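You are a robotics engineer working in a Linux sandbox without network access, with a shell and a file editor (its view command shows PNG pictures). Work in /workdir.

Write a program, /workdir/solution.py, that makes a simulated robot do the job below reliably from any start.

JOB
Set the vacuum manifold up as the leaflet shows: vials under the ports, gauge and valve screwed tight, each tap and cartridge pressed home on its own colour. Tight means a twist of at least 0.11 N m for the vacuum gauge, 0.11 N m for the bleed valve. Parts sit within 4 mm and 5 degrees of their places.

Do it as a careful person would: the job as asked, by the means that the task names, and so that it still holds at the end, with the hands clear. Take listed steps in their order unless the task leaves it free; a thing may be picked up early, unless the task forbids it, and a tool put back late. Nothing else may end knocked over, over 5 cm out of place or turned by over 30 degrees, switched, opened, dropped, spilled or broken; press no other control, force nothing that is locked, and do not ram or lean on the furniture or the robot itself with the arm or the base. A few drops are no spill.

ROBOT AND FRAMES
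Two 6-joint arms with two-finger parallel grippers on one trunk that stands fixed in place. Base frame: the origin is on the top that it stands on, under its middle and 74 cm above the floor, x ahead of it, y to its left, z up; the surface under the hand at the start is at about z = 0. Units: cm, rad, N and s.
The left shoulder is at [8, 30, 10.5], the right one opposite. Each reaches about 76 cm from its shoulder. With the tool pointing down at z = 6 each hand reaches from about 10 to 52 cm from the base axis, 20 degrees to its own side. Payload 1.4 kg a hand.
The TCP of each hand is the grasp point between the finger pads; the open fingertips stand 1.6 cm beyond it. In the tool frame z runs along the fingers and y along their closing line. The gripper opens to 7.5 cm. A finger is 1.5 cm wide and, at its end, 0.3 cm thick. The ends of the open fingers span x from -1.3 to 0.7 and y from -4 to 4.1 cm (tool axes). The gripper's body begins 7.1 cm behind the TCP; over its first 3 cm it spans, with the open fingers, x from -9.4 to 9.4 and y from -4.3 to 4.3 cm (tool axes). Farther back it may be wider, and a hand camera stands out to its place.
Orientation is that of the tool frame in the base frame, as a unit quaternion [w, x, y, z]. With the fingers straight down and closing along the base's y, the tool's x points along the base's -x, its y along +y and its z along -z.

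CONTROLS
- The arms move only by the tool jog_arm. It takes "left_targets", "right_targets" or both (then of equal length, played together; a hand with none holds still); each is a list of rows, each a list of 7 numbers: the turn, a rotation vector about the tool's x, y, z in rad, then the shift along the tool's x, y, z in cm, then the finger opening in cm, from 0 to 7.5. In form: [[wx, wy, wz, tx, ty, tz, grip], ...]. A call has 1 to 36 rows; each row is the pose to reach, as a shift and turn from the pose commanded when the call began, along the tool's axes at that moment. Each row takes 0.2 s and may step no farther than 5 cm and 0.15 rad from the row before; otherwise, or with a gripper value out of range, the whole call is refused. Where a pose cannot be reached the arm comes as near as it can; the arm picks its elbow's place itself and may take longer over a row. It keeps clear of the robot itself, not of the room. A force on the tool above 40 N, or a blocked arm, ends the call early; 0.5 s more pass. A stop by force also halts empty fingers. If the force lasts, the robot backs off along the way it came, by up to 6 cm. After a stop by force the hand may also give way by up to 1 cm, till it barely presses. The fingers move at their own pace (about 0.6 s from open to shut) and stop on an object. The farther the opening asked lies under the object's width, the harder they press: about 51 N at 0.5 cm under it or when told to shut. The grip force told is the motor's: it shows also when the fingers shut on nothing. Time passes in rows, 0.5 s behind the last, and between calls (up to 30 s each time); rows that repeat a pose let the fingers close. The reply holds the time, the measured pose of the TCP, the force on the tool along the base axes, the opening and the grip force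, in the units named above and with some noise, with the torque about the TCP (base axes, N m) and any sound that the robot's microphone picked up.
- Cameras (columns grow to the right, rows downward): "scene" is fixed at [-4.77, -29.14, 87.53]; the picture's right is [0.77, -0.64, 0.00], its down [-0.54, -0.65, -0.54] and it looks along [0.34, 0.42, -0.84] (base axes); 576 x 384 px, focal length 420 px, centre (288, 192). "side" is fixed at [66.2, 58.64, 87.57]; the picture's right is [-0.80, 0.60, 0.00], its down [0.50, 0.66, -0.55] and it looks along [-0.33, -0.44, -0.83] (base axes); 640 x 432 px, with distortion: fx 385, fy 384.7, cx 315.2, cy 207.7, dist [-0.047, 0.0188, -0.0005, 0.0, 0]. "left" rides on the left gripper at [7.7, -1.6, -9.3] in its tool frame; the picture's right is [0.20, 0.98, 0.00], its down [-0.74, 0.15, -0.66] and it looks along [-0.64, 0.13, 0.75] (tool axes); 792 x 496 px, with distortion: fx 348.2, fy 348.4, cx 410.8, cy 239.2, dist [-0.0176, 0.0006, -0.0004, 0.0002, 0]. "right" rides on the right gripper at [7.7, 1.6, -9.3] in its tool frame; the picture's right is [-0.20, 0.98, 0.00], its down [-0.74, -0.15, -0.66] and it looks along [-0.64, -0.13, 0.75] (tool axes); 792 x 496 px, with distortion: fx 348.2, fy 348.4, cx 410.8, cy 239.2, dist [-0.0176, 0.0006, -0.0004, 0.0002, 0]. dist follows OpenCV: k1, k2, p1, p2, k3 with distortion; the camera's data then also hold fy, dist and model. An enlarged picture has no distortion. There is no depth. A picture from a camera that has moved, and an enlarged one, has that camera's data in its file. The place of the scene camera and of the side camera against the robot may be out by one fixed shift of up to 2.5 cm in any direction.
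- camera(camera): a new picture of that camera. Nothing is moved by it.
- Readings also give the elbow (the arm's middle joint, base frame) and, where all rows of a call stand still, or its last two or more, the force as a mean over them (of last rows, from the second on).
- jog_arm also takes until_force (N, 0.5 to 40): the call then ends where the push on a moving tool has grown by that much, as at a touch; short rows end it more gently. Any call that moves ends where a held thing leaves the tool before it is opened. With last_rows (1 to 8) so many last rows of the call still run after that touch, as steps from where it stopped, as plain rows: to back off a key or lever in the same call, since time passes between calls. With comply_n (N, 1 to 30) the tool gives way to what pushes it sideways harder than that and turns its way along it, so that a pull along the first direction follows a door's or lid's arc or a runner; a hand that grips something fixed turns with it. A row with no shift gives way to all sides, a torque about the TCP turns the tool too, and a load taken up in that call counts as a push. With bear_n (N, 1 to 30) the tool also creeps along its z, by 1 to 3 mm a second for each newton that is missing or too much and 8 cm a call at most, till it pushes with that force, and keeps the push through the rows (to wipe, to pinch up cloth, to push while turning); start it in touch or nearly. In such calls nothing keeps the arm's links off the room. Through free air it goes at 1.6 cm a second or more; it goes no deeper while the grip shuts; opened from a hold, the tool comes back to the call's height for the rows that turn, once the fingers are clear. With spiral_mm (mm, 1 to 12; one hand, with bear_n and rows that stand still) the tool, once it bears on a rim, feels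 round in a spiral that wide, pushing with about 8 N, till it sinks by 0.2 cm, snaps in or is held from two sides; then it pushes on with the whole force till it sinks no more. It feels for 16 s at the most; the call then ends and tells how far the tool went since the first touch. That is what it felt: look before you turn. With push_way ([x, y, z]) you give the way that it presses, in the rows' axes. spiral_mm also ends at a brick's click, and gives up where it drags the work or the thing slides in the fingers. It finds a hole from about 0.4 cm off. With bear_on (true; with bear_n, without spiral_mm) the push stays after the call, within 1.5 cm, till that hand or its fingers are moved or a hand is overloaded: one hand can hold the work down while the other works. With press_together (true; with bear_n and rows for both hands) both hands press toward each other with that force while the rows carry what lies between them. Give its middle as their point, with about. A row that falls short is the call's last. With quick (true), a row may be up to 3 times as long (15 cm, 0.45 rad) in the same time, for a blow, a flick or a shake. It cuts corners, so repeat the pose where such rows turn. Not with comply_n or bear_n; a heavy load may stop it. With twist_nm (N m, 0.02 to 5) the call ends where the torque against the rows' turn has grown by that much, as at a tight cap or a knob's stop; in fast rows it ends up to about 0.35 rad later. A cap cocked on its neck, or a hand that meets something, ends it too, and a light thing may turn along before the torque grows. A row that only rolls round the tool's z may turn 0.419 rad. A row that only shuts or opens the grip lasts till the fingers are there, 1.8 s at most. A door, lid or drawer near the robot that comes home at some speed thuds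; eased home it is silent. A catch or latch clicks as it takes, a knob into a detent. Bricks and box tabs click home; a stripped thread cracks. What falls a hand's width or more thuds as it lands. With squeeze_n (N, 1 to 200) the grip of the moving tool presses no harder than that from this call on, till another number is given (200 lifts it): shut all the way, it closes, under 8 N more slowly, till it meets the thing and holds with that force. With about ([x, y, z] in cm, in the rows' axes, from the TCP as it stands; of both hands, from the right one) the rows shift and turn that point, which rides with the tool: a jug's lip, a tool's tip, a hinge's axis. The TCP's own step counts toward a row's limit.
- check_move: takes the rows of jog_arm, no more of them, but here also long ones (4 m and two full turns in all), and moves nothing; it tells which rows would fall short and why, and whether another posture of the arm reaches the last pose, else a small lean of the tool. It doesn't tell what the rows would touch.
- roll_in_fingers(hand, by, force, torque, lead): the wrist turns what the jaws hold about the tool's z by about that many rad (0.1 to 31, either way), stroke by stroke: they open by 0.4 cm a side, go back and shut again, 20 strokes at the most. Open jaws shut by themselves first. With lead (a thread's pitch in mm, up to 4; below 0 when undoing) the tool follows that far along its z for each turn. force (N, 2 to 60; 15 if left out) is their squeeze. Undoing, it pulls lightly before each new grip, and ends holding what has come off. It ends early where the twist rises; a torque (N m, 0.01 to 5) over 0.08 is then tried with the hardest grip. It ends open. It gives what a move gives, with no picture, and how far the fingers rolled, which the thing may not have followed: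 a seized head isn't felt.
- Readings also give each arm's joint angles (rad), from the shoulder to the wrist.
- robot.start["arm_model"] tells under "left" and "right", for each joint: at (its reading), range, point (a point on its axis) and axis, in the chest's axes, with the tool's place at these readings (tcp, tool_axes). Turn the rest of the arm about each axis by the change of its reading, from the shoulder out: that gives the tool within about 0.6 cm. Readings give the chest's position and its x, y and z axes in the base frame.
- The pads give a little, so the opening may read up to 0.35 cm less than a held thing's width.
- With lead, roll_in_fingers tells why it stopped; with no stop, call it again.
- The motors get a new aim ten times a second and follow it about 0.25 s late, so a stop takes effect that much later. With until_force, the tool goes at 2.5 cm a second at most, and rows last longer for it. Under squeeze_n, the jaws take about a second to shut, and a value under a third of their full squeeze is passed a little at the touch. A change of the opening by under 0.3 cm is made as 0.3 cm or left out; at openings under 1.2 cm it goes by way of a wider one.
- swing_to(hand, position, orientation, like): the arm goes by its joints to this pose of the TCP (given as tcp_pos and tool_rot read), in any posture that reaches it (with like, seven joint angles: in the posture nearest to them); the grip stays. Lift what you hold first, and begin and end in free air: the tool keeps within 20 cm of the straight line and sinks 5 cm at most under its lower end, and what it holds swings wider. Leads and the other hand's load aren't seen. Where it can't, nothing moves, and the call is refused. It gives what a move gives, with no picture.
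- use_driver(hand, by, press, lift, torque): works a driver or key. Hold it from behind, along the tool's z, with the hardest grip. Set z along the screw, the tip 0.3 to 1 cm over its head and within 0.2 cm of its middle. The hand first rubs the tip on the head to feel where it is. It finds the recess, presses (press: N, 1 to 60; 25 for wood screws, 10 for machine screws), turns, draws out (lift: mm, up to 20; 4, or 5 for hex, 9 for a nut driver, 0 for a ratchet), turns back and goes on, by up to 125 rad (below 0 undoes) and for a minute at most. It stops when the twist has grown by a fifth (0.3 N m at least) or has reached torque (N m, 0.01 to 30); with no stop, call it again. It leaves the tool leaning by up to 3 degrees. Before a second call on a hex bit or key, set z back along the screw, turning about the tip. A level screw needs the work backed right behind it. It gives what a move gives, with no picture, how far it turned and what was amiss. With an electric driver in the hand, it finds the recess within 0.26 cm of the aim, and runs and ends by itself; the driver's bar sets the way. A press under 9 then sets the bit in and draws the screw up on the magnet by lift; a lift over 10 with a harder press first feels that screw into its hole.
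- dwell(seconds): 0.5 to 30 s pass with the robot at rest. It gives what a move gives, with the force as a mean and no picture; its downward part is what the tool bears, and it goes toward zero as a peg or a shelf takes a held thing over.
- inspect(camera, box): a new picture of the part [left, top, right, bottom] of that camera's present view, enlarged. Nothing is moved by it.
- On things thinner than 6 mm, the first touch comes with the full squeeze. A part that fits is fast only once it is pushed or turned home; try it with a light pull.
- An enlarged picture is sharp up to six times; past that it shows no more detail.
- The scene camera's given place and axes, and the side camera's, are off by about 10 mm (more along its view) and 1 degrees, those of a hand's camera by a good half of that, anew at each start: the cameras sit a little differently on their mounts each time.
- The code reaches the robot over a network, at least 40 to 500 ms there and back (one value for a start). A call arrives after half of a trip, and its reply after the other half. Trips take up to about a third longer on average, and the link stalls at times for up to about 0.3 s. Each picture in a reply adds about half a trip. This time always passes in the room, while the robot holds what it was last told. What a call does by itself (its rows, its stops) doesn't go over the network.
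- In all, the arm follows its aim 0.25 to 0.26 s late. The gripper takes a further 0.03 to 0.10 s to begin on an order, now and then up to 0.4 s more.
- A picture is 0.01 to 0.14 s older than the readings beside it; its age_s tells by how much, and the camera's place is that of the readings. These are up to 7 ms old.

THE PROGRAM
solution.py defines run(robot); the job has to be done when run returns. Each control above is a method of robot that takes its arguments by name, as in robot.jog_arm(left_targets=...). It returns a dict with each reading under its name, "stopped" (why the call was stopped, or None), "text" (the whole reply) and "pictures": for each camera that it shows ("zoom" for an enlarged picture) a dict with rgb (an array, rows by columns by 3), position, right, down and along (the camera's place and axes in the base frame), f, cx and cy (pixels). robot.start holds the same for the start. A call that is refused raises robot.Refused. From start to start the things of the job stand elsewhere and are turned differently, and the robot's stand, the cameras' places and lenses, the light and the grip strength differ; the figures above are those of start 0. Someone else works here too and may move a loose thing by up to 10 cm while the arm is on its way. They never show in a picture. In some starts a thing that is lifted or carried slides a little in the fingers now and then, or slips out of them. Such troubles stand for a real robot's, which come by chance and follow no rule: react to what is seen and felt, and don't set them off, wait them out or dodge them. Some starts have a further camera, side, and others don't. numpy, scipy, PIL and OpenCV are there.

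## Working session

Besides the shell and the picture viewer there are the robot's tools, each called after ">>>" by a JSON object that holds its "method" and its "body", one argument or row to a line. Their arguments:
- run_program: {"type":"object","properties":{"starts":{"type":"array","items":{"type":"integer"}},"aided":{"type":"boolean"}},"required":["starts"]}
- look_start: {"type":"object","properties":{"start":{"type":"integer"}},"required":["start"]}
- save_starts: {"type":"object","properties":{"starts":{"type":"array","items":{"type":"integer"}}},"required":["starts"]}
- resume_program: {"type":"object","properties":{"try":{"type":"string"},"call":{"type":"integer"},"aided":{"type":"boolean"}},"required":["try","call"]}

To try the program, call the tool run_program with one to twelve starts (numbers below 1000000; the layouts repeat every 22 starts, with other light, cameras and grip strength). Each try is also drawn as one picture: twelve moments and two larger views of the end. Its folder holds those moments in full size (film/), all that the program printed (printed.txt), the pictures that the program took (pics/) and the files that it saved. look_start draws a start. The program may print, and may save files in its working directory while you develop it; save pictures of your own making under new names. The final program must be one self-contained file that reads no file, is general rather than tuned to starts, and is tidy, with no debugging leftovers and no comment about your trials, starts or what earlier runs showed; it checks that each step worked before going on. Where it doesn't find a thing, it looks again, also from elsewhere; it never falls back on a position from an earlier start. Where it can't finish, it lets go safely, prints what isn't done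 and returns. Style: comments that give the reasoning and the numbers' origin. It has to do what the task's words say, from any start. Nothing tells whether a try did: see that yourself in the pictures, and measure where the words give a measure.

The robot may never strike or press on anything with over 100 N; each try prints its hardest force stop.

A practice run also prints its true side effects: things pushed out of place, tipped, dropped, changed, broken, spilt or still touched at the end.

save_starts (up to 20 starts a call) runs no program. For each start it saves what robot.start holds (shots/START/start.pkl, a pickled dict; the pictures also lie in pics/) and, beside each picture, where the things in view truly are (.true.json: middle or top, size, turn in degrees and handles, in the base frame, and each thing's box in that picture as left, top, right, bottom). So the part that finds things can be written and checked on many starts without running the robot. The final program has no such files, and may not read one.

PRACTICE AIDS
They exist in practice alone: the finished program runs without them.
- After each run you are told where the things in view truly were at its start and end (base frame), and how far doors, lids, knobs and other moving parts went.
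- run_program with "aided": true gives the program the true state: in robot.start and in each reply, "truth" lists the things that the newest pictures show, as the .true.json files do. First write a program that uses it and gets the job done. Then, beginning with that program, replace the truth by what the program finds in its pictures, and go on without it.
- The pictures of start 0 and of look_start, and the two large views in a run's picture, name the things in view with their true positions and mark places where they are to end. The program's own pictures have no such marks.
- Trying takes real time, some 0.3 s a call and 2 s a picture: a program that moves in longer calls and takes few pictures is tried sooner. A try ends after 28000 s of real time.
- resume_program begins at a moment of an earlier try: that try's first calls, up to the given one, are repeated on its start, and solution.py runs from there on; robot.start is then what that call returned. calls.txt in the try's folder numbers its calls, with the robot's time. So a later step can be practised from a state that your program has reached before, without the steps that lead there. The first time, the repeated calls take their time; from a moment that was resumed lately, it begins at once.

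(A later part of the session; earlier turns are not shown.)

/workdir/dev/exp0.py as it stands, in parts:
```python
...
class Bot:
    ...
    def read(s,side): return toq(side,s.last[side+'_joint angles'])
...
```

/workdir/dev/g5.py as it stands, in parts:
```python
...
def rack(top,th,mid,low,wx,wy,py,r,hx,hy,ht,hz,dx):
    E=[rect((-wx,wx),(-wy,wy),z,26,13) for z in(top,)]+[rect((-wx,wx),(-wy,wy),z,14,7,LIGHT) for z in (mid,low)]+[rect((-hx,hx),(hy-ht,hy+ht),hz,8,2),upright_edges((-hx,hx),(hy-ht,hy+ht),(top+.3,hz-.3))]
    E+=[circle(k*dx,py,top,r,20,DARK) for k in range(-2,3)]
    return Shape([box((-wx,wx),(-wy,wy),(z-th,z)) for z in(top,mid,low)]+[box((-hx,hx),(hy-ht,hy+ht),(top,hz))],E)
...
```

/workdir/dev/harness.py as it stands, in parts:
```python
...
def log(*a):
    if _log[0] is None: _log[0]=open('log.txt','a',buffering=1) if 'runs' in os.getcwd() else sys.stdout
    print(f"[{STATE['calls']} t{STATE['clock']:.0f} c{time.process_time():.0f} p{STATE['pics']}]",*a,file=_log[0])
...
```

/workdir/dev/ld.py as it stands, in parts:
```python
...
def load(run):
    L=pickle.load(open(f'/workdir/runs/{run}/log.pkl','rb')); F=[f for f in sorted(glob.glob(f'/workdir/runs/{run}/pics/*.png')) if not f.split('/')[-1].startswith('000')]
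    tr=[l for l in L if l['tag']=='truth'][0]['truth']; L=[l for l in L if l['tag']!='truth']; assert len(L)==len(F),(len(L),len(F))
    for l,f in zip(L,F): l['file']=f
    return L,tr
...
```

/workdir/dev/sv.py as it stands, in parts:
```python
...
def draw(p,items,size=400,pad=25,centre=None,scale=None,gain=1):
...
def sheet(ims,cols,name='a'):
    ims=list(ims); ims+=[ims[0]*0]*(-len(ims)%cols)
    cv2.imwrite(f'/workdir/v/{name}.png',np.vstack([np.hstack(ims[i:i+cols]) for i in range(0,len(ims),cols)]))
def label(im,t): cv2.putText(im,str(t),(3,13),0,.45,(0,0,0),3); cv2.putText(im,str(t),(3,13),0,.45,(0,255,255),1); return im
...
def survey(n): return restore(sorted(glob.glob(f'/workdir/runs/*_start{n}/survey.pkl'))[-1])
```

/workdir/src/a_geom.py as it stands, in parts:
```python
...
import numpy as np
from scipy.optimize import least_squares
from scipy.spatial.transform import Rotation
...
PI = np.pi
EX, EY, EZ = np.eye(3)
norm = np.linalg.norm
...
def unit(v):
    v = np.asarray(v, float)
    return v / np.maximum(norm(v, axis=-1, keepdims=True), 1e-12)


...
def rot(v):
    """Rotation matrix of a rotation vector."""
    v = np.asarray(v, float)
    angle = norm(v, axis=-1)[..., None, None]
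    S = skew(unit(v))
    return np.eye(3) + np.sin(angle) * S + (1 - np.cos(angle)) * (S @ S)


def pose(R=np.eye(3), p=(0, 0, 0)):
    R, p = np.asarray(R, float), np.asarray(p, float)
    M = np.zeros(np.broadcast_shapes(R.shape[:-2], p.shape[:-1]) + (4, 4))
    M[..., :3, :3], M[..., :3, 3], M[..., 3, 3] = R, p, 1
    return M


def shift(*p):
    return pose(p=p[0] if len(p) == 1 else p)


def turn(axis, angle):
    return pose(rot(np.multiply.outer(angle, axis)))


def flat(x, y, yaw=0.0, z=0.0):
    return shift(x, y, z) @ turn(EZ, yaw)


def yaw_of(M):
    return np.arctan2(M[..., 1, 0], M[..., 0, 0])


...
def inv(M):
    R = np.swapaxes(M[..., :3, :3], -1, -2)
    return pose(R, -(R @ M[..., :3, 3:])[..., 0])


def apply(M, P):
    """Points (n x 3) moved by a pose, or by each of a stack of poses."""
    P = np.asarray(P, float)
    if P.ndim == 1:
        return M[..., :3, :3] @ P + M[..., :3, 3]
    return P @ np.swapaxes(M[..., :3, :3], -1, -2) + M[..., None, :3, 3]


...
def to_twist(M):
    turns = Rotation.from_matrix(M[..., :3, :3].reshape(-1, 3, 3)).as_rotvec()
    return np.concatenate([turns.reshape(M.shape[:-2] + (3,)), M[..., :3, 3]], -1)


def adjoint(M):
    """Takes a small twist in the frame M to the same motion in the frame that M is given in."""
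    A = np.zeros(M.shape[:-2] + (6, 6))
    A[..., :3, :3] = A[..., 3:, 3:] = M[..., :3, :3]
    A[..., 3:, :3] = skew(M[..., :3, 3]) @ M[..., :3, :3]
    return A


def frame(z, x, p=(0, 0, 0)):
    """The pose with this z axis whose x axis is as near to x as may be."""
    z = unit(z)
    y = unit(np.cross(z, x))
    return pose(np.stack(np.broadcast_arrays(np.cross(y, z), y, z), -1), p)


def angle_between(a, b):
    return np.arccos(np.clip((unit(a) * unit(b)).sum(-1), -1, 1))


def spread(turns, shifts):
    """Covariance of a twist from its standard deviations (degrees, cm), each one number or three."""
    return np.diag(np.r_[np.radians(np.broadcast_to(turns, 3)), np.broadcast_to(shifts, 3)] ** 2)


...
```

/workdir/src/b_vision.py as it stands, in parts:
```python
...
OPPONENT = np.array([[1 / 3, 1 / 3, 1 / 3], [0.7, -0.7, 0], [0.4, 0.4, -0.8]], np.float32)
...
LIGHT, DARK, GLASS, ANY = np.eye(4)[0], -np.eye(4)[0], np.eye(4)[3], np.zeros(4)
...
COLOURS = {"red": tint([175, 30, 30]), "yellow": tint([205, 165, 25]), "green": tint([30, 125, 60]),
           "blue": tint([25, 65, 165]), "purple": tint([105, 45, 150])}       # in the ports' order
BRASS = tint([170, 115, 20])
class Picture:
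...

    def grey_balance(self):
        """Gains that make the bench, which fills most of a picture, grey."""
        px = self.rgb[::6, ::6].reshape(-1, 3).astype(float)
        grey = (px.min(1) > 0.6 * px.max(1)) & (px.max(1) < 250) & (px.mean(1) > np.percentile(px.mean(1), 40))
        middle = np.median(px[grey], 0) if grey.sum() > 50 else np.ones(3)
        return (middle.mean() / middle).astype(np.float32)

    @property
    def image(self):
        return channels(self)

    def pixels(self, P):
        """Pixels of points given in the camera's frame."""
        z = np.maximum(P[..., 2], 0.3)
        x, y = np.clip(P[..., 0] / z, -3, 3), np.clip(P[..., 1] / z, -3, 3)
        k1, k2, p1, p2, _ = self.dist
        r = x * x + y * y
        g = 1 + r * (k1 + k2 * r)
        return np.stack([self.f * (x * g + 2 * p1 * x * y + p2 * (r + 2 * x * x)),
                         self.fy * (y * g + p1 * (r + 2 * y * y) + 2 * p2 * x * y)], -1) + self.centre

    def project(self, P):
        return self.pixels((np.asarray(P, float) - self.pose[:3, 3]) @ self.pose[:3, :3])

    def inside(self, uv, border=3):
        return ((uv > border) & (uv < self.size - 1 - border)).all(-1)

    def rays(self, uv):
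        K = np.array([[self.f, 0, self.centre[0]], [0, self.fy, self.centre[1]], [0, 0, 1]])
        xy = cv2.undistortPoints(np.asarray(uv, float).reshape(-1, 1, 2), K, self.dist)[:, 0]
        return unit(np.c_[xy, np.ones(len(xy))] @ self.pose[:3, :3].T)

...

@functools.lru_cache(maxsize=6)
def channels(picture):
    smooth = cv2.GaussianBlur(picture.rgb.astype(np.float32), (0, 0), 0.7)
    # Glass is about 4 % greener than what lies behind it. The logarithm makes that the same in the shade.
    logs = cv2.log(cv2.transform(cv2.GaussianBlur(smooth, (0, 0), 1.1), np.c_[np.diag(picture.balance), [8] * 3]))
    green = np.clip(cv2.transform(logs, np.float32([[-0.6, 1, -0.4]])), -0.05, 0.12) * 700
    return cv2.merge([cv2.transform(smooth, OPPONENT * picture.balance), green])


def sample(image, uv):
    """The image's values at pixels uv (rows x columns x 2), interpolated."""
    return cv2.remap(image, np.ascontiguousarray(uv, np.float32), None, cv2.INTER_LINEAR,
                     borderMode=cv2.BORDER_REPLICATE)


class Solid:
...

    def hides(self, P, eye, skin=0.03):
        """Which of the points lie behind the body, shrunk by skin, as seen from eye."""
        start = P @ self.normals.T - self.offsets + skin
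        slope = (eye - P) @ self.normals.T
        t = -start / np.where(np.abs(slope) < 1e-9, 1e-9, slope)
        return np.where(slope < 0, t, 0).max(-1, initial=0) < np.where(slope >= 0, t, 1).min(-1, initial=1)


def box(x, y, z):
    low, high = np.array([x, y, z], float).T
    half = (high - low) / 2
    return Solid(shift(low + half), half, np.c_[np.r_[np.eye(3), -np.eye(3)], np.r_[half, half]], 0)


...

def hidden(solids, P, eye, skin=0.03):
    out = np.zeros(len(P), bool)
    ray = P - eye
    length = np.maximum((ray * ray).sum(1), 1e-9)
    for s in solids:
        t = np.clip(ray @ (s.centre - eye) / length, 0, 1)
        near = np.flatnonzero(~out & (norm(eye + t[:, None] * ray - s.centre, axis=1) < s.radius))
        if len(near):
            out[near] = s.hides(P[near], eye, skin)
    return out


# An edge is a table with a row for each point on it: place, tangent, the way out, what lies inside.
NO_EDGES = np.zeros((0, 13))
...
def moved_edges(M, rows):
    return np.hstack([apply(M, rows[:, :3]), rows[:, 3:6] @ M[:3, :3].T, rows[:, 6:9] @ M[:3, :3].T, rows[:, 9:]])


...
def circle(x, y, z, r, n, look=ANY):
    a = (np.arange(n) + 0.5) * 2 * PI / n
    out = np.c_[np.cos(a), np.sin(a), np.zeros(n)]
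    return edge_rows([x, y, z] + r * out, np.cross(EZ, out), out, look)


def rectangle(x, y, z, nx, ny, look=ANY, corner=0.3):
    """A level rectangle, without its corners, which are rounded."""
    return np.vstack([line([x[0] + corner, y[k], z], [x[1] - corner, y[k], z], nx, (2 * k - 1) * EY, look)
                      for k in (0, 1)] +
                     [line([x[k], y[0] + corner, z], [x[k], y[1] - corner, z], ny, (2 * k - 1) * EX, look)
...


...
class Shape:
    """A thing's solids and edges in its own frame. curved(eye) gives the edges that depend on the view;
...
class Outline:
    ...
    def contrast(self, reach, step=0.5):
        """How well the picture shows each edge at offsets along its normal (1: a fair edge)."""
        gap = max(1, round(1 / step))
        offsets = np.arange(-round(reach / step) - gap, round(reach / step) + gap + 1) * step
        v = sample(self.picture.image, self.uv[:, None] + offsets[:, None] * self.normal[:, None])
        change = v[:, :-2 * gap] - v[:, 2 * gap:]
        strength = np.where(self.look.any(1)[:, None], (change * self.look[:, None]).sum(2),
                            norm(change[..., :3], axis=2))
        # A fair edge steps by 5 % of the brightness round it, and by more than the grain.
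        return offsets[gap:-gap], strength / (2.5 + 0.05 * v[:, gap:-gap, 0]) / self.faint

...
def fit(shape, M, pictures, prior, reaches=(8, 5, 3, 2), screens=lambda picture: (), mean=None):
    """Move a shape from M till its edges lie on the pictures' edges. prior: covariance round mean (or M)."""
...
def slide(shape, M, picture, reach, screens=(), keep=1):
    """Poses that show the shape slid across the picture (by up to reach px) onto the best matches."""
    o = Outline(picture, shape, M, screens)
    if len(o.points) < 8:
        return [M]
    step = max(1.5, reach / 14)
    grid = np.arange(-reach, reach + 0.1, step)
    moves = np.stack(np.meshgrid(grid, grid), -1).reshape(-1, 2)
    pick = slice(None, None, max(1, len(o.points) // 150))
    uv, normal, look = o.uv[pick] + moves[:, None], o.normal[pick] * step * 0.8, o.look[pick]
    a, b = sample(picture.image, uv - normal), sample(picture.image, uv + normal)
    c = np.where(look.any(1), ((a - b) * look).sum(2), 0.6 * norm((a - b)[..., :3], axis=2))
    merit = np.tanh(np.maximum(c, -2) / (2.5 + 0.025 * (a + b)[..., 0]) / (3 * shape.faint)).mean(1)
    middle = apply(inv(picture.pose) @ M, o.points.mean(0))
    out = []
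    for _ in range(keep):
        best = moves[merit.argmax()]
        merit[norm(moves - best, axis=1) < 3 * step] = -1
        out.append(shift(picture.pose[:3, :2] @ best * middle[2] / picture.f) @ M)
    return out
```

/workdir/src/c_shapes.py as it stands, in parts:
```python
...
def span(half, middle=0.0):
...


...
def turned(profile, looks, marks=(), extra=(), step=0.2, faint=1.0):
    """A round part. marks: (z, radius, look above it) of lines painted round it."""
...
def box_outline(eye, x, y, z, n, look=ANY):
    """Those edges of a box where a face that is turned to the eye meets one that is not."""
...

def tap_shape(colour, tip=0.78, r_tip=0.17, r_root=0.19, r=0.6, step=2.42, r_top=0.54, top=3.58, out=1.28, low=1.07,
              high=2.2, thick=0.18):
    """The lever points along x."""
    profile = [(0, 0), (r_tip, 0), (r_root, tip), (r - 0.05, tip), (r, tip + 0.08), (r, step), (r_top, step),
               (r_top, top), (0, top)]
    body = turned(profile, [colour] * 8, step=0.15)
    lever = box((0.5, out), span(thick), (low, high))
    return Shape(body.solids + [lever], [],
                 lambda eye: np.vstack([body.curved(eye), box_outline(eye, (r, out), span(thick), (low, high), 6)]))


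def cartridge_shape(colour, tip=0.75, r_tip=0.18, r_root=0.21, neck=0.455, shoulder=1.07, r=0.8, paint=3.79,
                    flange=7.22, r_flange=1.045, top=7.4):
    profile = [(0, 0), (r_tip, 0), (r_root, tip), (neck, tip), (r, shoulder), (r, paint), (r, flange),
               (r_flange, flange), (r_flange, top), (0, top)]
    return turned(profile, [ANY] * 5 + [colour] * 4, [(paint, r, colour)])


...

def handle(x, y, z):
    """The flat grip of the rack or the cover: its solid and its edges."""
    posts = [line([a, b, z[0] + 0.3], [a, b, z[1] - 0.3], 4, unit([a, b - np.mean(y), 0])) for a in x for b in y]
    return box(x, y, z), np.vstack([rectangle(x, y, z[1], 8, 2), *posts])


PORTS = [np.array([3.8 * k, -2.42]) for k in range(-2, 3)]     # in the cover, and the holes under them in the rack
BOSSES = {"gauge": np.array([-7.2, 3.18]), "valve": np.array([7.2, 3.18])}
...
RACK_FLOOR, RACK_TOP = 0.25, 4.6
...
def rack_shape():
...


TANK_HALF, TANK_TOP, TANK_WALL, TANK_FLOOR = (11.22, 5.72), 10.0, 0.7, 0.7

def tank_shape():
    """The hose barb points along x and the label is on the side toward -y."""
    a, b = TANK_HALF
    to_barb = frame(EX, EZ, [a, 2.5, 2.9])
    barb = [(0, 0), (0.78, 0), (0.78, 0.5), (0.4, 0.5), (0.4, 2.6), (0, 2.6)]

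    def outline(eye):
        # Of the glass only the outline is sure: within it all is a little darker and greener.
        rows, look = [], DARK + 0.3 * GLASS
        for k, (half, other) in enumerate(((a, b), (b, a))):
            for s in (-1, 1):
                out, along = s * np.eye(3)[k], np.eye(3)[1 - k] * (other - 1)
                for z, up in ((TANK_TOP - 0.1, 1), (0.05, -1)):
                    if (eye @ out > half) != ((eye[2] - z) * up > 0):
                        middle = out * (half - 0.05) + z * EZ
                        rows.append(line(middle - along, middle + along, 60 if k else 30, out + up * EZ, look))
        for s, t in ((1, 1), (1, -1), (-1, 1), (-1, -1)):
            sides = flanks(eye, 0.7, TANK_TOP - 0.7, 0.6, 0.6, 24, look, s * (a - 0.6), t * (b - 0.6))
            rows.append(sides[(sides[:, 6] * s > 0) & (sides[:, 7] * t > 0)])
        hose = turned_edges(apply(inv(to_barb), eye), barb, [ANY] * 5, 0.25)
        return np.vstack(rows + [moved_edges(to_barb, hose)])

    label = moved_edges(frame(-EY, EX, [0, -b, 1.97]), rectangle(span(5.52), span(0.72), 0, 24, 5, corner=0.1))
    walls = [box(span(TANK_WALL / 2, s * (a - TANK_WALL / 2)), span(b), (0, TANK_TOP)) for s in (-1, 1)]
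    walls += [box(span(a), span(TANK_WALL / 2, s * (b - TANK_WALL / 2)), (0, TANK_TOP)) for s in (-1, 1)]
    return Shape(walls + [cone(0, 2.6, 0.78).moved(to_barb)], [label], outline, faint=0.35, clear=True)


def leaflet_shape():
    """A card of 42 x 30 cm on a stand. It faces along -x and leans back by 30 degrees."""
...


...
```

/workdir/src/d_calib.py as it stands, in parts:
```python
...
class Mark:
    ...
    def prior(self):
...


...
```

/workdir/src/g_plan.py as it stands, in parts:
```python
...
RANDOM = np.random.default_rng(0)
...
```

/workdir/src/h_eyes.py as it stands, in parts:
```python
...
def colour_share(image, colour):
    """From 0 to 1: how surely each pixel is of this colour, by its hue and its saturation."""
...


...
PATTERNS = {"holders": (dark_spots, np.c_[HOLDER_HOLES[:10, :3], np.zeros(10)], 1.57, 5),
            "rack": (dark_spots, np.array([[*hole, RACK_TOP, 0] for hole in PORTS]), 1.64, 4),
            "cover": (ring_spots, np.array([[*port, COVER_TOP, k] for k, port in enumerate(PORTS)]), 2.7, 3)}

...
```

View /workdir/v/a.png

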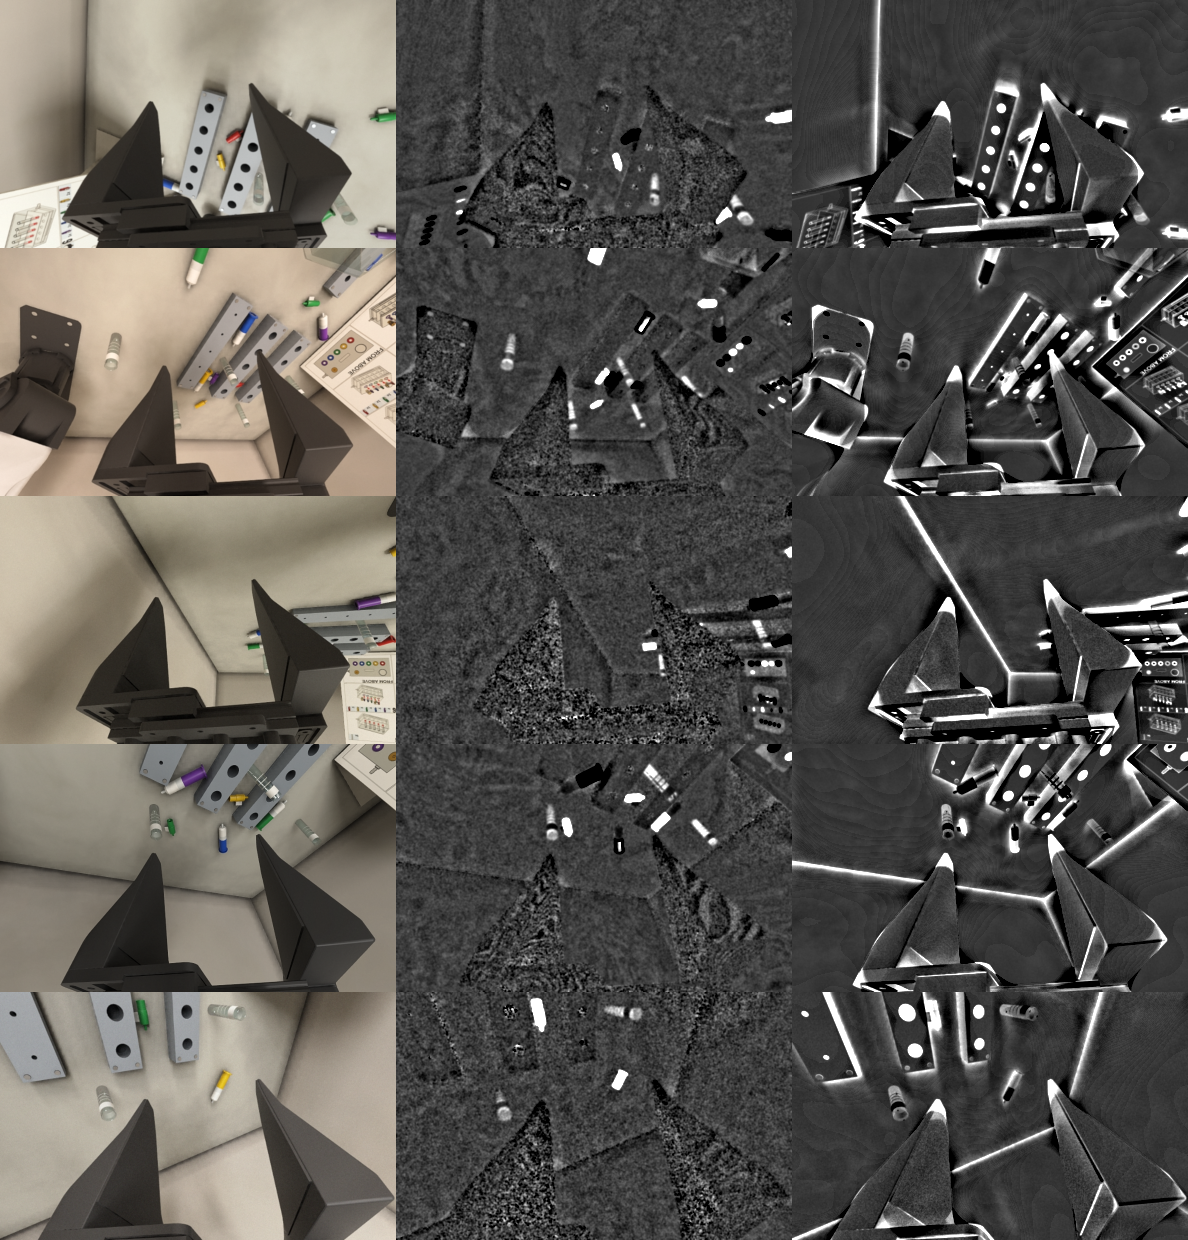

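```bash
cd /workdir; python - <<'E'
s=open('src/b_vision.py').read()
s=s.replace('''    @property
    def image(self):
        return channels(self)
''','''    @property
    def image(self):
        return channels(self).astype(np.float32) / 32

    def at(self, uv):
        return sample(channels(self), uv).astype(np.float32) / 32
''')
s=s.replace('''@functools.lru_cache(maxsize=6)
def channels(picture):
''','''@functools.lru_cache(maxsize=32)
def channels(picture):
    """Brightness, two colour differences and the tint of glass, in 32nds to save memory."""
''')
s=s.replace('''    return cv2.merge([cv2.transform(smooth, OPPONENT * picture.balance), green])''','''    return (cv2.merge([cv2.transform(smooth, OPPONENT * picture.balance), green]) * 32).astype(np.int16)''')
s=s.replace("v = sample(self.picture.image, self.uv[:, None] + offsets[:, None] * self.normal[:, None])","v = self.picture.at(self.uv[:, None] + offsets[:, None] * self.normal[:, None])")
s=s.replace("a, b = sample(picture.image, uv - normal), sample(picture.image, uv + normal)","a, b = picture.at(uv - normal), picture.at(uv + normal)")
s=s.replace('''    def hides(self, P, eye, skin=0.03):
        """Which of the points lie behind the body, shrunk by skin, as seen from eye."""
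        start = P @ self.normals.T - self.offsets + skin
        slope = (eye - P) @ self.normals.T
        t = -start / np.where(np.abs(slope) < 1e-9, 1e-9, slope)
        return np.where(slope < 0, t, 0).max(-1, initial=0) < np.where(slope >= 0, t, 1).min(-1, initial=1)
''','''    def entry(self, P, eye, skin):
        """What share of the way from eye to each point lies before the body, shrunk by skin (1: all of it)."""
        slope = (P - eye) @ self.normals.T
        t = (self.offsets - skin - self.normals @ eye) / np.where(np.abs(slope) < 1e-9, 1e-9, slope)
        enter = np.where(slope < 0, t, 0).max(-1, initial=0)
        return np.where(enter < np.where(slope >= 0, t, 1).min(-1, initial=1), enter, 1)
''')
a=s.index("def hidden("); b=s.index("# An edge is a table")
s=s[:a]+'''def free_sight(solids, P, eye, skin=0.03):
    """What share of the way from eye to each point is free."""
    out, ray = np.ones(len(P)), P - eye
    length = np.maximum((ray * ray).sum(1), 1e-9)
    for s in solids:
        to = s.centre - eye
        along = ray @ to
        t = np.clip(along / length, 0, out)
        near = np.flatnonzero(to @ to - t * (2 * along - t * length) < s.radius ** 2)
        if len(near):
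            out[near] = np.minimum(out[near], s.entry(P[near], eye, skin))
    return out


def hidden(solids, P, eye, skin=0.03):
    return free_sight(solids, P, eye, skin) < 1


'''+s[b:]
open('src/b_vision.py','w').write(s)

s=open('src/c_shapes.py').read()
a=s.index("def tap_shape"); b=s.index("def handle(")
s=s[:a]+'''def tap_shape(colour):
    """The lever points along x."""
    body = turned([(0, 0), (0.17, 0), (0.19, 0.78), (0.55, 0.78), (0.6, 0.86), (0.6, 2.42), (0.54, 2.42), (0.54, 3.58),
                   (0, 3.58)], [colour] * 8, step=0.15)
    lever = (0.55, 1.28), span(0.18), (1.07, 2.2)
    return Shape(body.solids + [box(*lever)], [], lambda eye: np.vstack([body.curved(eye), box_outline(eye, *lever, 6)]))


def cartridge_shape(colour):
    profile = [(0, 0), (0.18, 0), (0.21, 0.75), (0.455, 0.75), (0.8, 1.07), (0.8, 3.79), (0.8, 7.22), (1.045, 7.22),
               (1.045, 7.4), (0, 7.4)]
    return turned(profile, [ANY] * 5 + [colour] * 4, [(3.79, 0.8, colour)])


def vial_shape():
    """Glass, with a white band under its mouth."""
    dim = DARK + 0.2 * GLASS
    return turned([(0, 0), (0.6, 0), (0.8, 0.27), (0.8, 5.4), (0.8, 6.63), (0.8, 7.5), (0, 7.5)],
                  [dim, dim, dim, ANY, dim, dim], [(5.4, 0.8, -dim), (6.63, 0.8, dim)], step=0.15, faint=0.6)


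def valve_shape():
    return turned([(0, 0), (0.42, 0), (0.42, 0.6), (0.78, 0.6), (0.78, 1.5), (1.32, 1.5), (1.32, 3.17), (0, 3.17)],
                  [BRASS] * 7, extra=[circle(0, 0, 3.17, 0.27, 12, DARK)])


def gauge_shape():
    profile = [(0, 0), (0.425, 0), (0.425, 0.6), (0.8, 0.6), (0.8, 1.5), (1.6, 1.5), (2.085, 1.67), (2.085, 3.15),
               (1.96, 3.3), (0, 3.3)]
    return turned(profile, [BRASS] * 4 + [DARK] * 5, extra=[circle(0, 0, 3.3, 1.87, 40, LIGHT)], step=0.25)


'''+s[b:]
s=s.replace('''def tank_shape():
    """The hose barb points along x and the label is on the side toward -y."""''','''def tank_shape(glass=True):
    """The hose barb points along x and the label is on the side toward -y. These two alone tell its ends apart."""''')
s=s.replace("return np.vstack(rows + [moved_edges(to_barb, hose)])","return np.vstack(rows * glass + [moved_edges(to_barb, hose)])")
open('src/c_shapes.py','w').write(s)

s=open('src/h_eyes.py').read()
s=s.replace('''            "rack": (dark_spots, np.array([[*hole, RACK_TOP, 0] for hole in PORTS]), 1.64, 4),\n''','')
open('src/h_eyes.py','w').write(s)
E
cat > src/i_find.py <<'E'
from h_eyes import *  #dev


# ======================================================================================
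# Finding things in many calibrated pictures at once. What is really at a point in space
# shows there from every side, and what only lies behind it does not.
# ======================================================================================

PAINTS = [*COLOURS, "brass", "dark", "glass"]
# For each kind of part: the paint that gives it away (None: its colour) and the stretch of its axis that has it.
PAINTED = {"tap": (None, 0.78, 3.58), "cartridge": (None, 3.79, 7.4), "valve": ("brass", 0.6, 3.17),
           "gauge": ("dark", 1.5, 3.3), "vial": ("glass", 0, 7.5)}


@functools.lru_cache(maxsize=48)
def paints(picture):
    """At half size, from 0 to 255: how surely each pixel shows each of the paints."""
    image = cv2.resize(picture.image, None, fx=0.5, fy=0.5, interpolation=cv2.INTER_AREA)
    light, green = image[..., 0], image[..., 3]
    grey = np.clip(3 - 10 * norm(image[..., 1:3], axis=2) / (light + 12), 0, 1)
    plain = cv2.erode(grey, np.ones((3, 3), np.uint8)) * (light > 30)
    # A vial is thin: the median round it is the tint of what lies behind.
    glass = (green - cv2.medianBlur(np.clip(green + 40, 0, 255).astype(np.uint8), 31) + 37) / 9 * plain
    dark = (0.45 - light / np.percentile(light, 70)) / 0.15 * grey
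    layers = [colour_share(image, colour) for colour in (*COLOURS.values(), BRASS)] + [dark, glass]
    return (np.clip(np.stack(layers, -1), 0, 1) * 255).astype(np.uint8)


class View:
    """A picture, and how far its camera sees in each direction past the things that are known."""

    def __init__(self, picture, screens):
        self.picture, self.eye = picture, picture.pose[:3, 3]
        u, v = np.meshgrid(*(np.arange(1.5, n, 4) for n in picture.size))
        free = 150 * free_sight(screens, self.eye + 150 * picture.rays(np.stack([u, v], -1)), self.eye)
        self.depth = cv2.erode(free.reshape(u.shape).astype(np.float32), np.ones((3, 3), np.uint8))

    def look(self, P):
        """The pixels of points (rows x columns x 3), and weights: 0 where hidden, less from afar."""
        uv, far = self.picture.project(P), norm(P - self.eye, axis=-1)
        shown = self.picture.inside(uv) & (sample(self.depth, uv / 4 - 0.375) > far - 0.8)
        ahead = (P - self.eye) @ self.picture.pose[:3, 2] > 4
        return uv, (shown * ahead * np.minimum(self.picture.f / 11 / far, 1) ** 2).astype(np.float32)


def lattice(low, high, step):
    return np.stack(np.meshgrid(*(np.arange(a, b + 1e-6, step) for a, b in zip(low, high)), indexing="ij"), -1)


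def fused(views, P, measure):
    """The mean over the views of measure(picture, pixels) at each point. A point that few of them show counts less."""
    total, weights, rows = 0, 0.5, P.reshape(len(P), -1, 3)
    for view in views:
        uv, weight = view.look(rows)
        total, weights = total + measure(view.picture, uv) * weight[..., None], weights + weight[..., None]
    return (total / weights).reshape(P.shape[:-1] + (-1,))


def paint_at(picture, uv):
    return np.concatenate([sample(np.ascontiguousarray(half), uv / 2 - 0.25)
                           for half in np.split(paints(picture), 2, -1)], -1) / np.float32(255)


def best_views(views, point, count):
    """Those that show a point best, from sides as different as may be."""
    worth = np.array([view.look(point + lattice([-1, -1, 0], [1, 1, 0], 1)[:, :, 0])[1].mean() for view in views])
    sides, chosen = unit([view.eye - point for view in views]), []
    while len(chosen) < count and worth.max() > 0.03:
        k = worth.argmax()
        chosen.append(views[k])
        worth = worth * np.clip(angle_between(sides, sides[k]) / 0.5, 0.4, 1) * (np.arange(len(views)) != k)
    return chosen


def peaks(field, least, apart):
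    """Indices of a field's local maxima over least, the highest first."""
    found = np.argwhere((field == ndimage.maximum_filter(field, 2 * apart + 1)) & (field > least))
    return found[np.argsort(-field[tuple(found.T)])]


# -------------------------------------------------------------------------- big things

def edge_directions(picture, uv):
    """An edge's direction as the cosine and sine of twice its angle, so that both its signs add up."""
    grey = np.log(picture.at(uv)[..., 0] + 10)
    twice = (cv2.Sobel(grey, -1, 0, 1) + 1j * cv2.Sobel(grey, -1, 1, 0)) ** 2
    twice /= np.abs(twice) + 0.1 ** 2
    return np.stack([twice.real, twice.imag], -1)


def matches(field, corner, step, points, weights, count):
    """The level poses at which a pattern of points lies best on a map. weights(yaw): theirs, for each of its layers."""
    size = int(norm(points, axis=1).max() / step) + 3
    yaws, merit = np.radians(np.arange(0, 360, 3)), []
    for yaw in yaws:
        kernel = np.zeros((2 * size + 1, 2 * size + 1, field.shape[2]), np.float32)
        np.add.at(kernel, tuple(np.round(points @ rot(yaw * EZ)[:2, :2].T / step + size).astype(int).T), weights(yaw))
        merit.append(sum(cv2.filter2D(field[..., k], -1, kernel[..., k], borderType=cv2.BORDER_CONSTANT)
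                         for k in range(field.shape[2])))
    return [flat(*corner[:2] + step * k[1:], yaws[k[0]]) for k in peaks(np.array(merit), 0, 4)[:count]]


def rack_guesses(views, low, high):
    P = lattice([*low, RACK_TOP], [*high, RACK_TOP], 0.35)[:, :, 0]
    edges = rack_shape().edges
    edges = edges[edges[:, 2] == RACK_TOP]
    angles = np.arctan2(edges[:, 7], edges[:, 6])
    field = cv2.GaussianBlur(fused(views, P, edge_directions).astype(np.float32), (0, 0), 0.6)
    return matches(field, P[0, 0], 0.35, edges[:, :2],
                   lambda yaw: np.c_[np.cos(2 * (angles + yaw)), np.sin(2 * (angles + yaw))], 4)


def tank_guesses(views, low, high):
    """Its walls are greener than the air round them."""
    P = lattice([*low, 2.5], [*high, 8], 0.5)[:, :, ::3]
    field = fused(views, P, lambda picture, uv: np.clip(picture.at(uv)[..., 3:], -10, 25)).mean(2).astype(np.float32)
    rings = [rectangle(*(span(half + out) for half in TANK_HALF), 0, 44, 22)[:, :2] for out in (-0.4, 1.2)]
    signs = np.repeat([[1], [-1]], len(rings[0]), 0)
    return matches(field, P[0, 0, 0], 0.5, np.vstack(rings), lambda yaw: signs, 4)


# ------------------------------------------------------------------------------- parts

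def probes(thing):
    """Points in a part's paint and points just outside, round the paint's middle, with their weights."""
    _, low, high = PAINTED[thing.kind]
    solids = [s for s in thing.shape.solids if s.is_round and low < s.centre[2] < high]
    P = lattice([-3, -3, low - 1], [3, 3, high + 1], 0.2).reshape(-1, 3)
    gap = np.min([s.gap(P) for s in solids], 0)
    P = [RANDOM.choice(P[keep], n) for keep, n in ((gap < -0.15, 24), ((gap > 0.45) & (gap < 0.7), 40))]
    return np.vstack(P) - EZ * (low + high) / 2, np.r_[np.full(24, 1 / 24), np.full(40, -1 / 40)]


def part_guesses(thing, cloud, corner, seed):
    """Poses that lay a part's paint over a cloud of that paint (cells of 0.3 cm), each also end for end."""
    _, low, high = PAINTED[thing.kind]
    points, weights = probes(thing)
    axes = unit(RANDOM.normal(size=(1500, 3)) * np.repeat([[1, 1, 1], [1, 1, 0.05], [0.05, 0.05, 1]], 500, 0))
    places = seed + RANDOM.normal(0, 0.3, axes.shape) + axes * RANDOM.normal(0, (high - low) / 6, (len(axes), 1))
    for size in (0.2, 0.1, 0):
        M = frame(axes, [0.3, 0.5, 0.1], places)
        merit = ndimage.map_coordinates(cloud, ((apply(M, points) - corner) / 0.3).T, order=1).T @ weights
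        order = np.argsort(-merit)
        if size:
            again = np.r_[order[:40], RANDOM.choice(order[:40], 600)]
            noise = size * RANDOM.normal(size=(2, len(again), 3)) * (np.arange(len(again)) >= 40)[:, None]
            axes, places = unit(axes[again] + noise[0]), places[again] + noise[1]
    best = M[order[0]]
    if merit.max() < 0.2:
        return []
    # The knob and the dial are about as high as wide, so their clouds tell little about their axes.
    turns = [np.eye(4), turn(EX, PI)]
    if thing.kind in BOSSES:
        best, turns = shift(best[:3, 3]), turns + [turn(EZ, k * PI / 6) @ turn(EY, 1.75) for k in range(12)]
    return [best @ T @ shift(0, 0, -(low + high) / 2) for T in turns]


def fit_part(thing, M, pictures, screens, prior=spread([12, 12, 1], 0.4), reaches=(6, 4, 3, 2)):
    """As fit, but the part turns about its middle. A tap's lever is sought all round."""
    A = adjoint(shift(0, 0, sum(PAINTED[thing.kind][1:]) / 2))
    result = fit(thing.shape, M, pictures, A @ prior @ A.T, reaches, screens)
    if thing.kind == "tap" and result.score > 0.3 and prior[2, 2] < np.radians(2) ** 2:
        result = max((fit(thing.shape, result.pose @ turn(EZ, k * PI / 4), pictures, A @ spread([3, 3, 20], 0.1) @ A.T,
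                          (3, 2), screens) for k in range(8)), key=lambda r: r.score)
    return result


def find_parts(world, pictures, parts, low, high):
    """Give a pose to each of these parts that the pictures show within a box."""
    views = [View(p, world.screens(p)) for p in pictures]
    P = lattice(low, high, 0.7)
    clouds = fused(views, P, paint_at)
    known = [s for t in world.things.values() if t.holder is None and t.kind != "unseen" for s in t.solids] + world.fixed
    candidates = []
    for kind, paint in sorted({(t.kind, t.colour or PAINTED[t.kind][0]) for t in parts}):
        alike = [t for t in parts if t.kind == kind and t.colour in (None, paint)]
        field = ndimage.gaussian_filter(clouds[..., PAINTS.index(paint)], [0.6, 0.6, 1.5 if kind == "vial" else 0.6])
        seeds = [P[tuple(k)] for k in peaks(field, 0.14, 2)]
        seeds = [seed for seed in seeds if min(s.gap(seed) for s in known) > 0]
        for seed in seeds[:3 + 2 * len(alike)]:
            near = best_views(views, seed, 10)
            if len(near) < 2:
                continue
            reach = PAINTED[kind][2] - PAINTED[kind][1] + 1.5 if kind != "vial" else 6
            cells = lattice(np.maximum(seed - reach, [-99, -99, 0.1]), seed + reach, 0.3)
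            cloud = fused(near, cells, paint_at)[..., PAINTS.index(paint)]
            close = [v.picture for v in near[:6]]
            screens = {p: [s for s in world.screens(p) if hidden([s], cells[::4, ::4, ::4].reshape(-1, 3), p.pose[:3, 3]).any()]
                       for p in close}
            results = [fit_part(alike[0], M, close, screens.get) for M in part_guesses(alike[0], cloud, cells[0, 0, 0], seed)]
            candidates += [(r, alike) for r in sorted(results, key=lambda r: -r.score)[:1]]
    for result, alike in sorted(candidates, key=lambda c: -c[0].score):
        middle = apply(result.pose, EZ * sum(PAINTED[alike[0].kind][1:]) / 2)
        free = [t for t in alike if t.pose is None]
        world.log.append((alike[0].name, round(result.score, 2), result.seen, middle, bool(free)))  #dev
        if free and result.score > 0.45 and min(s.gap(middle) for s in known) > 0.2:
            free[0].pose, free[0].score = result.pose, result.score
            known += free[0].solids
E
sed -i 's/^from scipy.optimize import least_squares/from scipy import ndimage\nfrom scipy.optimize import least_squares/' src/a_geom.py
cd dev; cat > f2.py <<'E'
from sv import *
from i_find import *
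def truth(n):
    T={}
    for f in glob.glob(f'/workdir/shots/{n%22}/pics/*.true.json'):
        d=json.load(open(f)); T.setdefault('all',[]).append(d)
    return T
if __name__=='__main__':
  ims=[]
  for n in map(int,sys.argv[1:]):
    S=survey(n); W=S.world; S.rack.pose=None; t=time.time(); y0=S.holders.pose[1,3]; lo,hi=np.array([5,y0-35]),np.array([70,y0+85])
    V=[View(p,W.screens(p)) for p in S.pictures]; t1=time.time()
    for name,g,sh in(('rack',rack_guesses,rack_shape()),('tank',tank_guesses,tank_shape())):
        R=[]
        for M in g(V,lo,hi):
            ps=[v.picture for v in best_views(V,M[:3,3]+[0,0,4],8)]
            r=fit(sh,M,ps,spread([.05,.05,3],[.7,.7,.02]),(10,7,5,3,2,2),lambda p:W.screens(p)); 
            r2=fit(tank_shape(False),r.pose,ps,spread(.01,.01),(2,),lambda p:W.screens(p)) if name=='tank' else r
            R.append((r.score+r2.score,r,ps,r2))
        print(n,name,[(r.pose[:2,3].round(1).tolist(),round(np.degrees(yaw_of(r.pose))),round(float(r.score),2),round(float(r2.score),2)) for _,r,_,r2 in R])
        _,r,ps,_=max(R,key=lambda r:r[0]); ims.append(label(draw(ps[0],[(sh,r.pose)],250),n))
    M=max(((fit(leaflet_shape(),S.holders.pose@flat(x,y,a),[v.picture for v in best_views(V,S.holders.pose[:3,3]+[22,24,10],8)],spread([.3,.3,3],[2,2,.05]),(16,12,8,5,3,2),lambda p:W.screens(p))) for x in(15.5,18.5) for y in(22,24.5,27) for a in(-.04,.04)),key=lambda r:r.score)
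    print(' leaf',(inv(S.holders.pose)@M.pose)[:2,3],np.degrees(to_twist(inv(S.holders.pose)@M.pose)[:3]),round(M.score,2),M.seen,round(t1-t,1),round(time.time()-t1,1))
    ims.append(draw(best_views(V,M.pose[:3,3]+[5,0,10],1)[0].picture,[(leaflet_shape(),M.pose)],250))
  sheet(ims,6)
E
rm -f ../v/*.png; python f2.py 0 1 2 3 4 5 6 7 8 9 10
```

```text
0 rack [([55.6, 50.6], 161, 0.6, 0.6), ([59.1, 49.4], 161, 0.41, 0.41), ([52.0, 51.8], 161, 0.38, 0.38), ([57.1, 55.2], -19, 0.34, 0.34)]
0 tank [([22.8, 19.3], 102, 0.4, 0.39), ([22.5, 19.2], -76, 0.37, 0.39), ([17.4, 22.4], -146, 0.18, 0.29), ([17.6, 22.4], 33, 0.15, 0.18)]
 leaf [18.11 25.1 ] [ 0.24 -0.35 -0.11] 0.58 477 0.6 4.6
1 rack [([45.1, 61.2], 103, 0.59, 0.59), ([45.9, 57.4], 103, 0.34, 0.34), ([44.3, 64.9], 103, 0.35, 0.35), ([45.0, 61.1], -77, 0.25, 0.25)]
1 tank [([29.8, 20.9], -89, 0.65, 0.61), ([29.8, 20.8], 91, 0.54, 0.35), ([33.6, 18.7], 60, 0.2, 0.25), ([33.6, 18.8], -119, 0.15, 0.13)]
 leaf [16.81 27.15] [-0.26 -0.46 -0.39] 0.57 417 0.6 4.5
2 rack [([45.1, 17.3], -80, 0.67, 0.67), ([44.5, 21.0], -80, 0.42, 0.42), ([45.8, 13.5], -80, 0.48, 0.48), ([40.4, 16.5], 100, 0.38, 0.38)]
2 tank [([21.0, -5.6], 179, 0.47, 0.43), ([20.9, -5.6], -1, 0.37, 0.15), ([20.9, -4.9], -1, 0.22, 0.18), ([19.6, -3.9], 28, 0.13, 0.18)]
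 leaf [15.85 26.14] [ 0.02 -0.01 -1.41] 0.54 162 0.7 4.4
3 rack [([51.0, 14.5], -154, 0.59, 0.59), ([47.6, 12.8], -154, 0.36, 0.36), ([54.4, 16.2], -154, 0.39, 0.39), ([48.9, 18.8], 26, 0.35, 0.35)]
3 tank [([20.8, -12.8], -13, 0.51, 0.46), ([20.8, -12.8], 167, 0.4, 0.15), ([20.5, -13.6], -1, 0.22, 0.3), ([17.1, -6.4], -117, 0.11, 0.13)]
 leaf [15.44 23.56] [ 0.17 -0.1   6.65] 0.56 396 0.5 4.4
4 rack [([48.3, 54.5], -87, 0.48, 0.48), ([43.5, 54.2], 93, 0.3, 0.3), ([48.1, 58.3], -87, 0.3, 0.3), ([48.5, 50.7], -87, 0.3, 0.3)]
4 tank [([31.9, 19.3], -91, 0.71, 0.65), ([31.9, 19.3], 89, 0.58, 0.31), ([36.7, 14.3], -171, 0.2, 0.22), ([36.6, 14.3], 8, 0.23, 0.29)]
 leaf [19.86 29.22] [ 0.12 -0.05  0.53] 0.85 255 0.6 4.3
5 rack [([52.8, 46.4], 65, 0.83, 0.83), ([51.2, 42.9], 65, 0.5, 0.5), ([54.4, 49.8], 65, 0.51, 0.51), ([57.1, 44.3], -115, 0.44, 0.44)]
5 tank [([22.8, 9.4], 34, 0.67, 0.61), ([22.8, 9.5], -146, 0.49, 0.24), ([16.4, 11.2], 116, 0.12, 0.15), ([16.3, 11.3], -63, 0.16, 0.24)]
 leaf [18.06 27.19] [-0.11 -0.18 -3.32] 0.77 225 0.5 3.9
6 rack [([38.8, 23.6], -167, 0.65, 0.65), ([35.0, 22.7], -167, 0.39, 0.39), ([42.5, 24.4], -167, 0.43, 0.43), ([37.7, 28.3], 13, 0.35, 0.35)]
6 tank [([23.5, -18.3], -178, 0.47, 0.19), ([23.5, -18.4], 2, 0.57, 0.57), ([23.5, -18.4], 1, 0.56, 0.58), ([17.7, -15.1], -94, 0.15, 0.25)]
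 leaf [15.76 27.78] [-0.41 -0.47 -0.86] 0.55 372 0.5 4.1
7 rack [([44.1, 34.6], -161, 0.5, 0.5), ([47.7, 35.9], -161, 0.34, 0.34), ([40.5, 33.4], -161, 0.3, 0.3), ([42.5, 39.1], 19, 0.26, 0.26)]
7 tank [([27.7, 13.8], 158, 0.6, 0.51), ([27.7, 13.8], -22, 0.48, 0.22), ([19.2, 20.9], 105, 0.17, 0.22), ([19.2, 21.3], -75, 0.22, 0.3)]
 leaf [19.11 25.08] [-0.12 -0.46  0.61] 0.82 530 0.6 4.2
8 rack [([43.3, 45.2], 81, 0.74, 0.74), ([43.9, 49.0], 81, 0.42, 0.42), ([42.7, 41.5], 80, 0.49, 0.49), ([48.1, 44.4], -100, 0.4, 0.4)]
8 tank [([31.4, 19.2], 88, 0.52, 0.3), ([31.4, 19.2], -92, 0.63, 0.59), ([31.1, 26.9], 93, 0.21, 0.31), ([31.0, 26.9], -87, 0.21, 0.28)]
 leaf [17.37 28.18] [ 0.05 -0.54  0.57] 0.88 284 0.6 3.9
9 rack [([52.4, 53.0], -63, 0.73, 0.73), ([48.1, 50.8], 116, 0.43, 0.43), ([50.8, 56.4], -64, 0.46, 0.46), ([54.2, 49.6], -64, 0.43, 0.43)]
9 tank [([31.4, 14.2], -90, 0.61, 0.57), ([31.3, 14.1], 91, 0.41, 0.36), ([31.0, 2.0], 85, 0.23, 0.31), ([30.8, 1.9], -95, 0.24, 0.29)]
 leaf [18.48 27.66] [-0.09 -0.59 -1.08] 0.86 442 0.5 4.1
10 rack [([58.8, 49.1], -2, 0.59, 0.59), ([58.8, 49.1], -2, 0.59, 0.59), ([55.0, 49.3], -2, 0.39, 0.39), ([55.0, 49.3], -2, 0.39, 0.39)]
10 tank [([24.7, 15.8], -176, 0.42, 0.17), ([24.7, 15.7], 4, 0.54, 0.43), ([24.8, 16.3], -2, 0.27, 0.29), ([28.8, 15.6], -2, 0.16, 0.23)]
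 leaf [18.91 21.84] [-0.23  0.03 -1.88] 0.74 285 0.6 3.8
```

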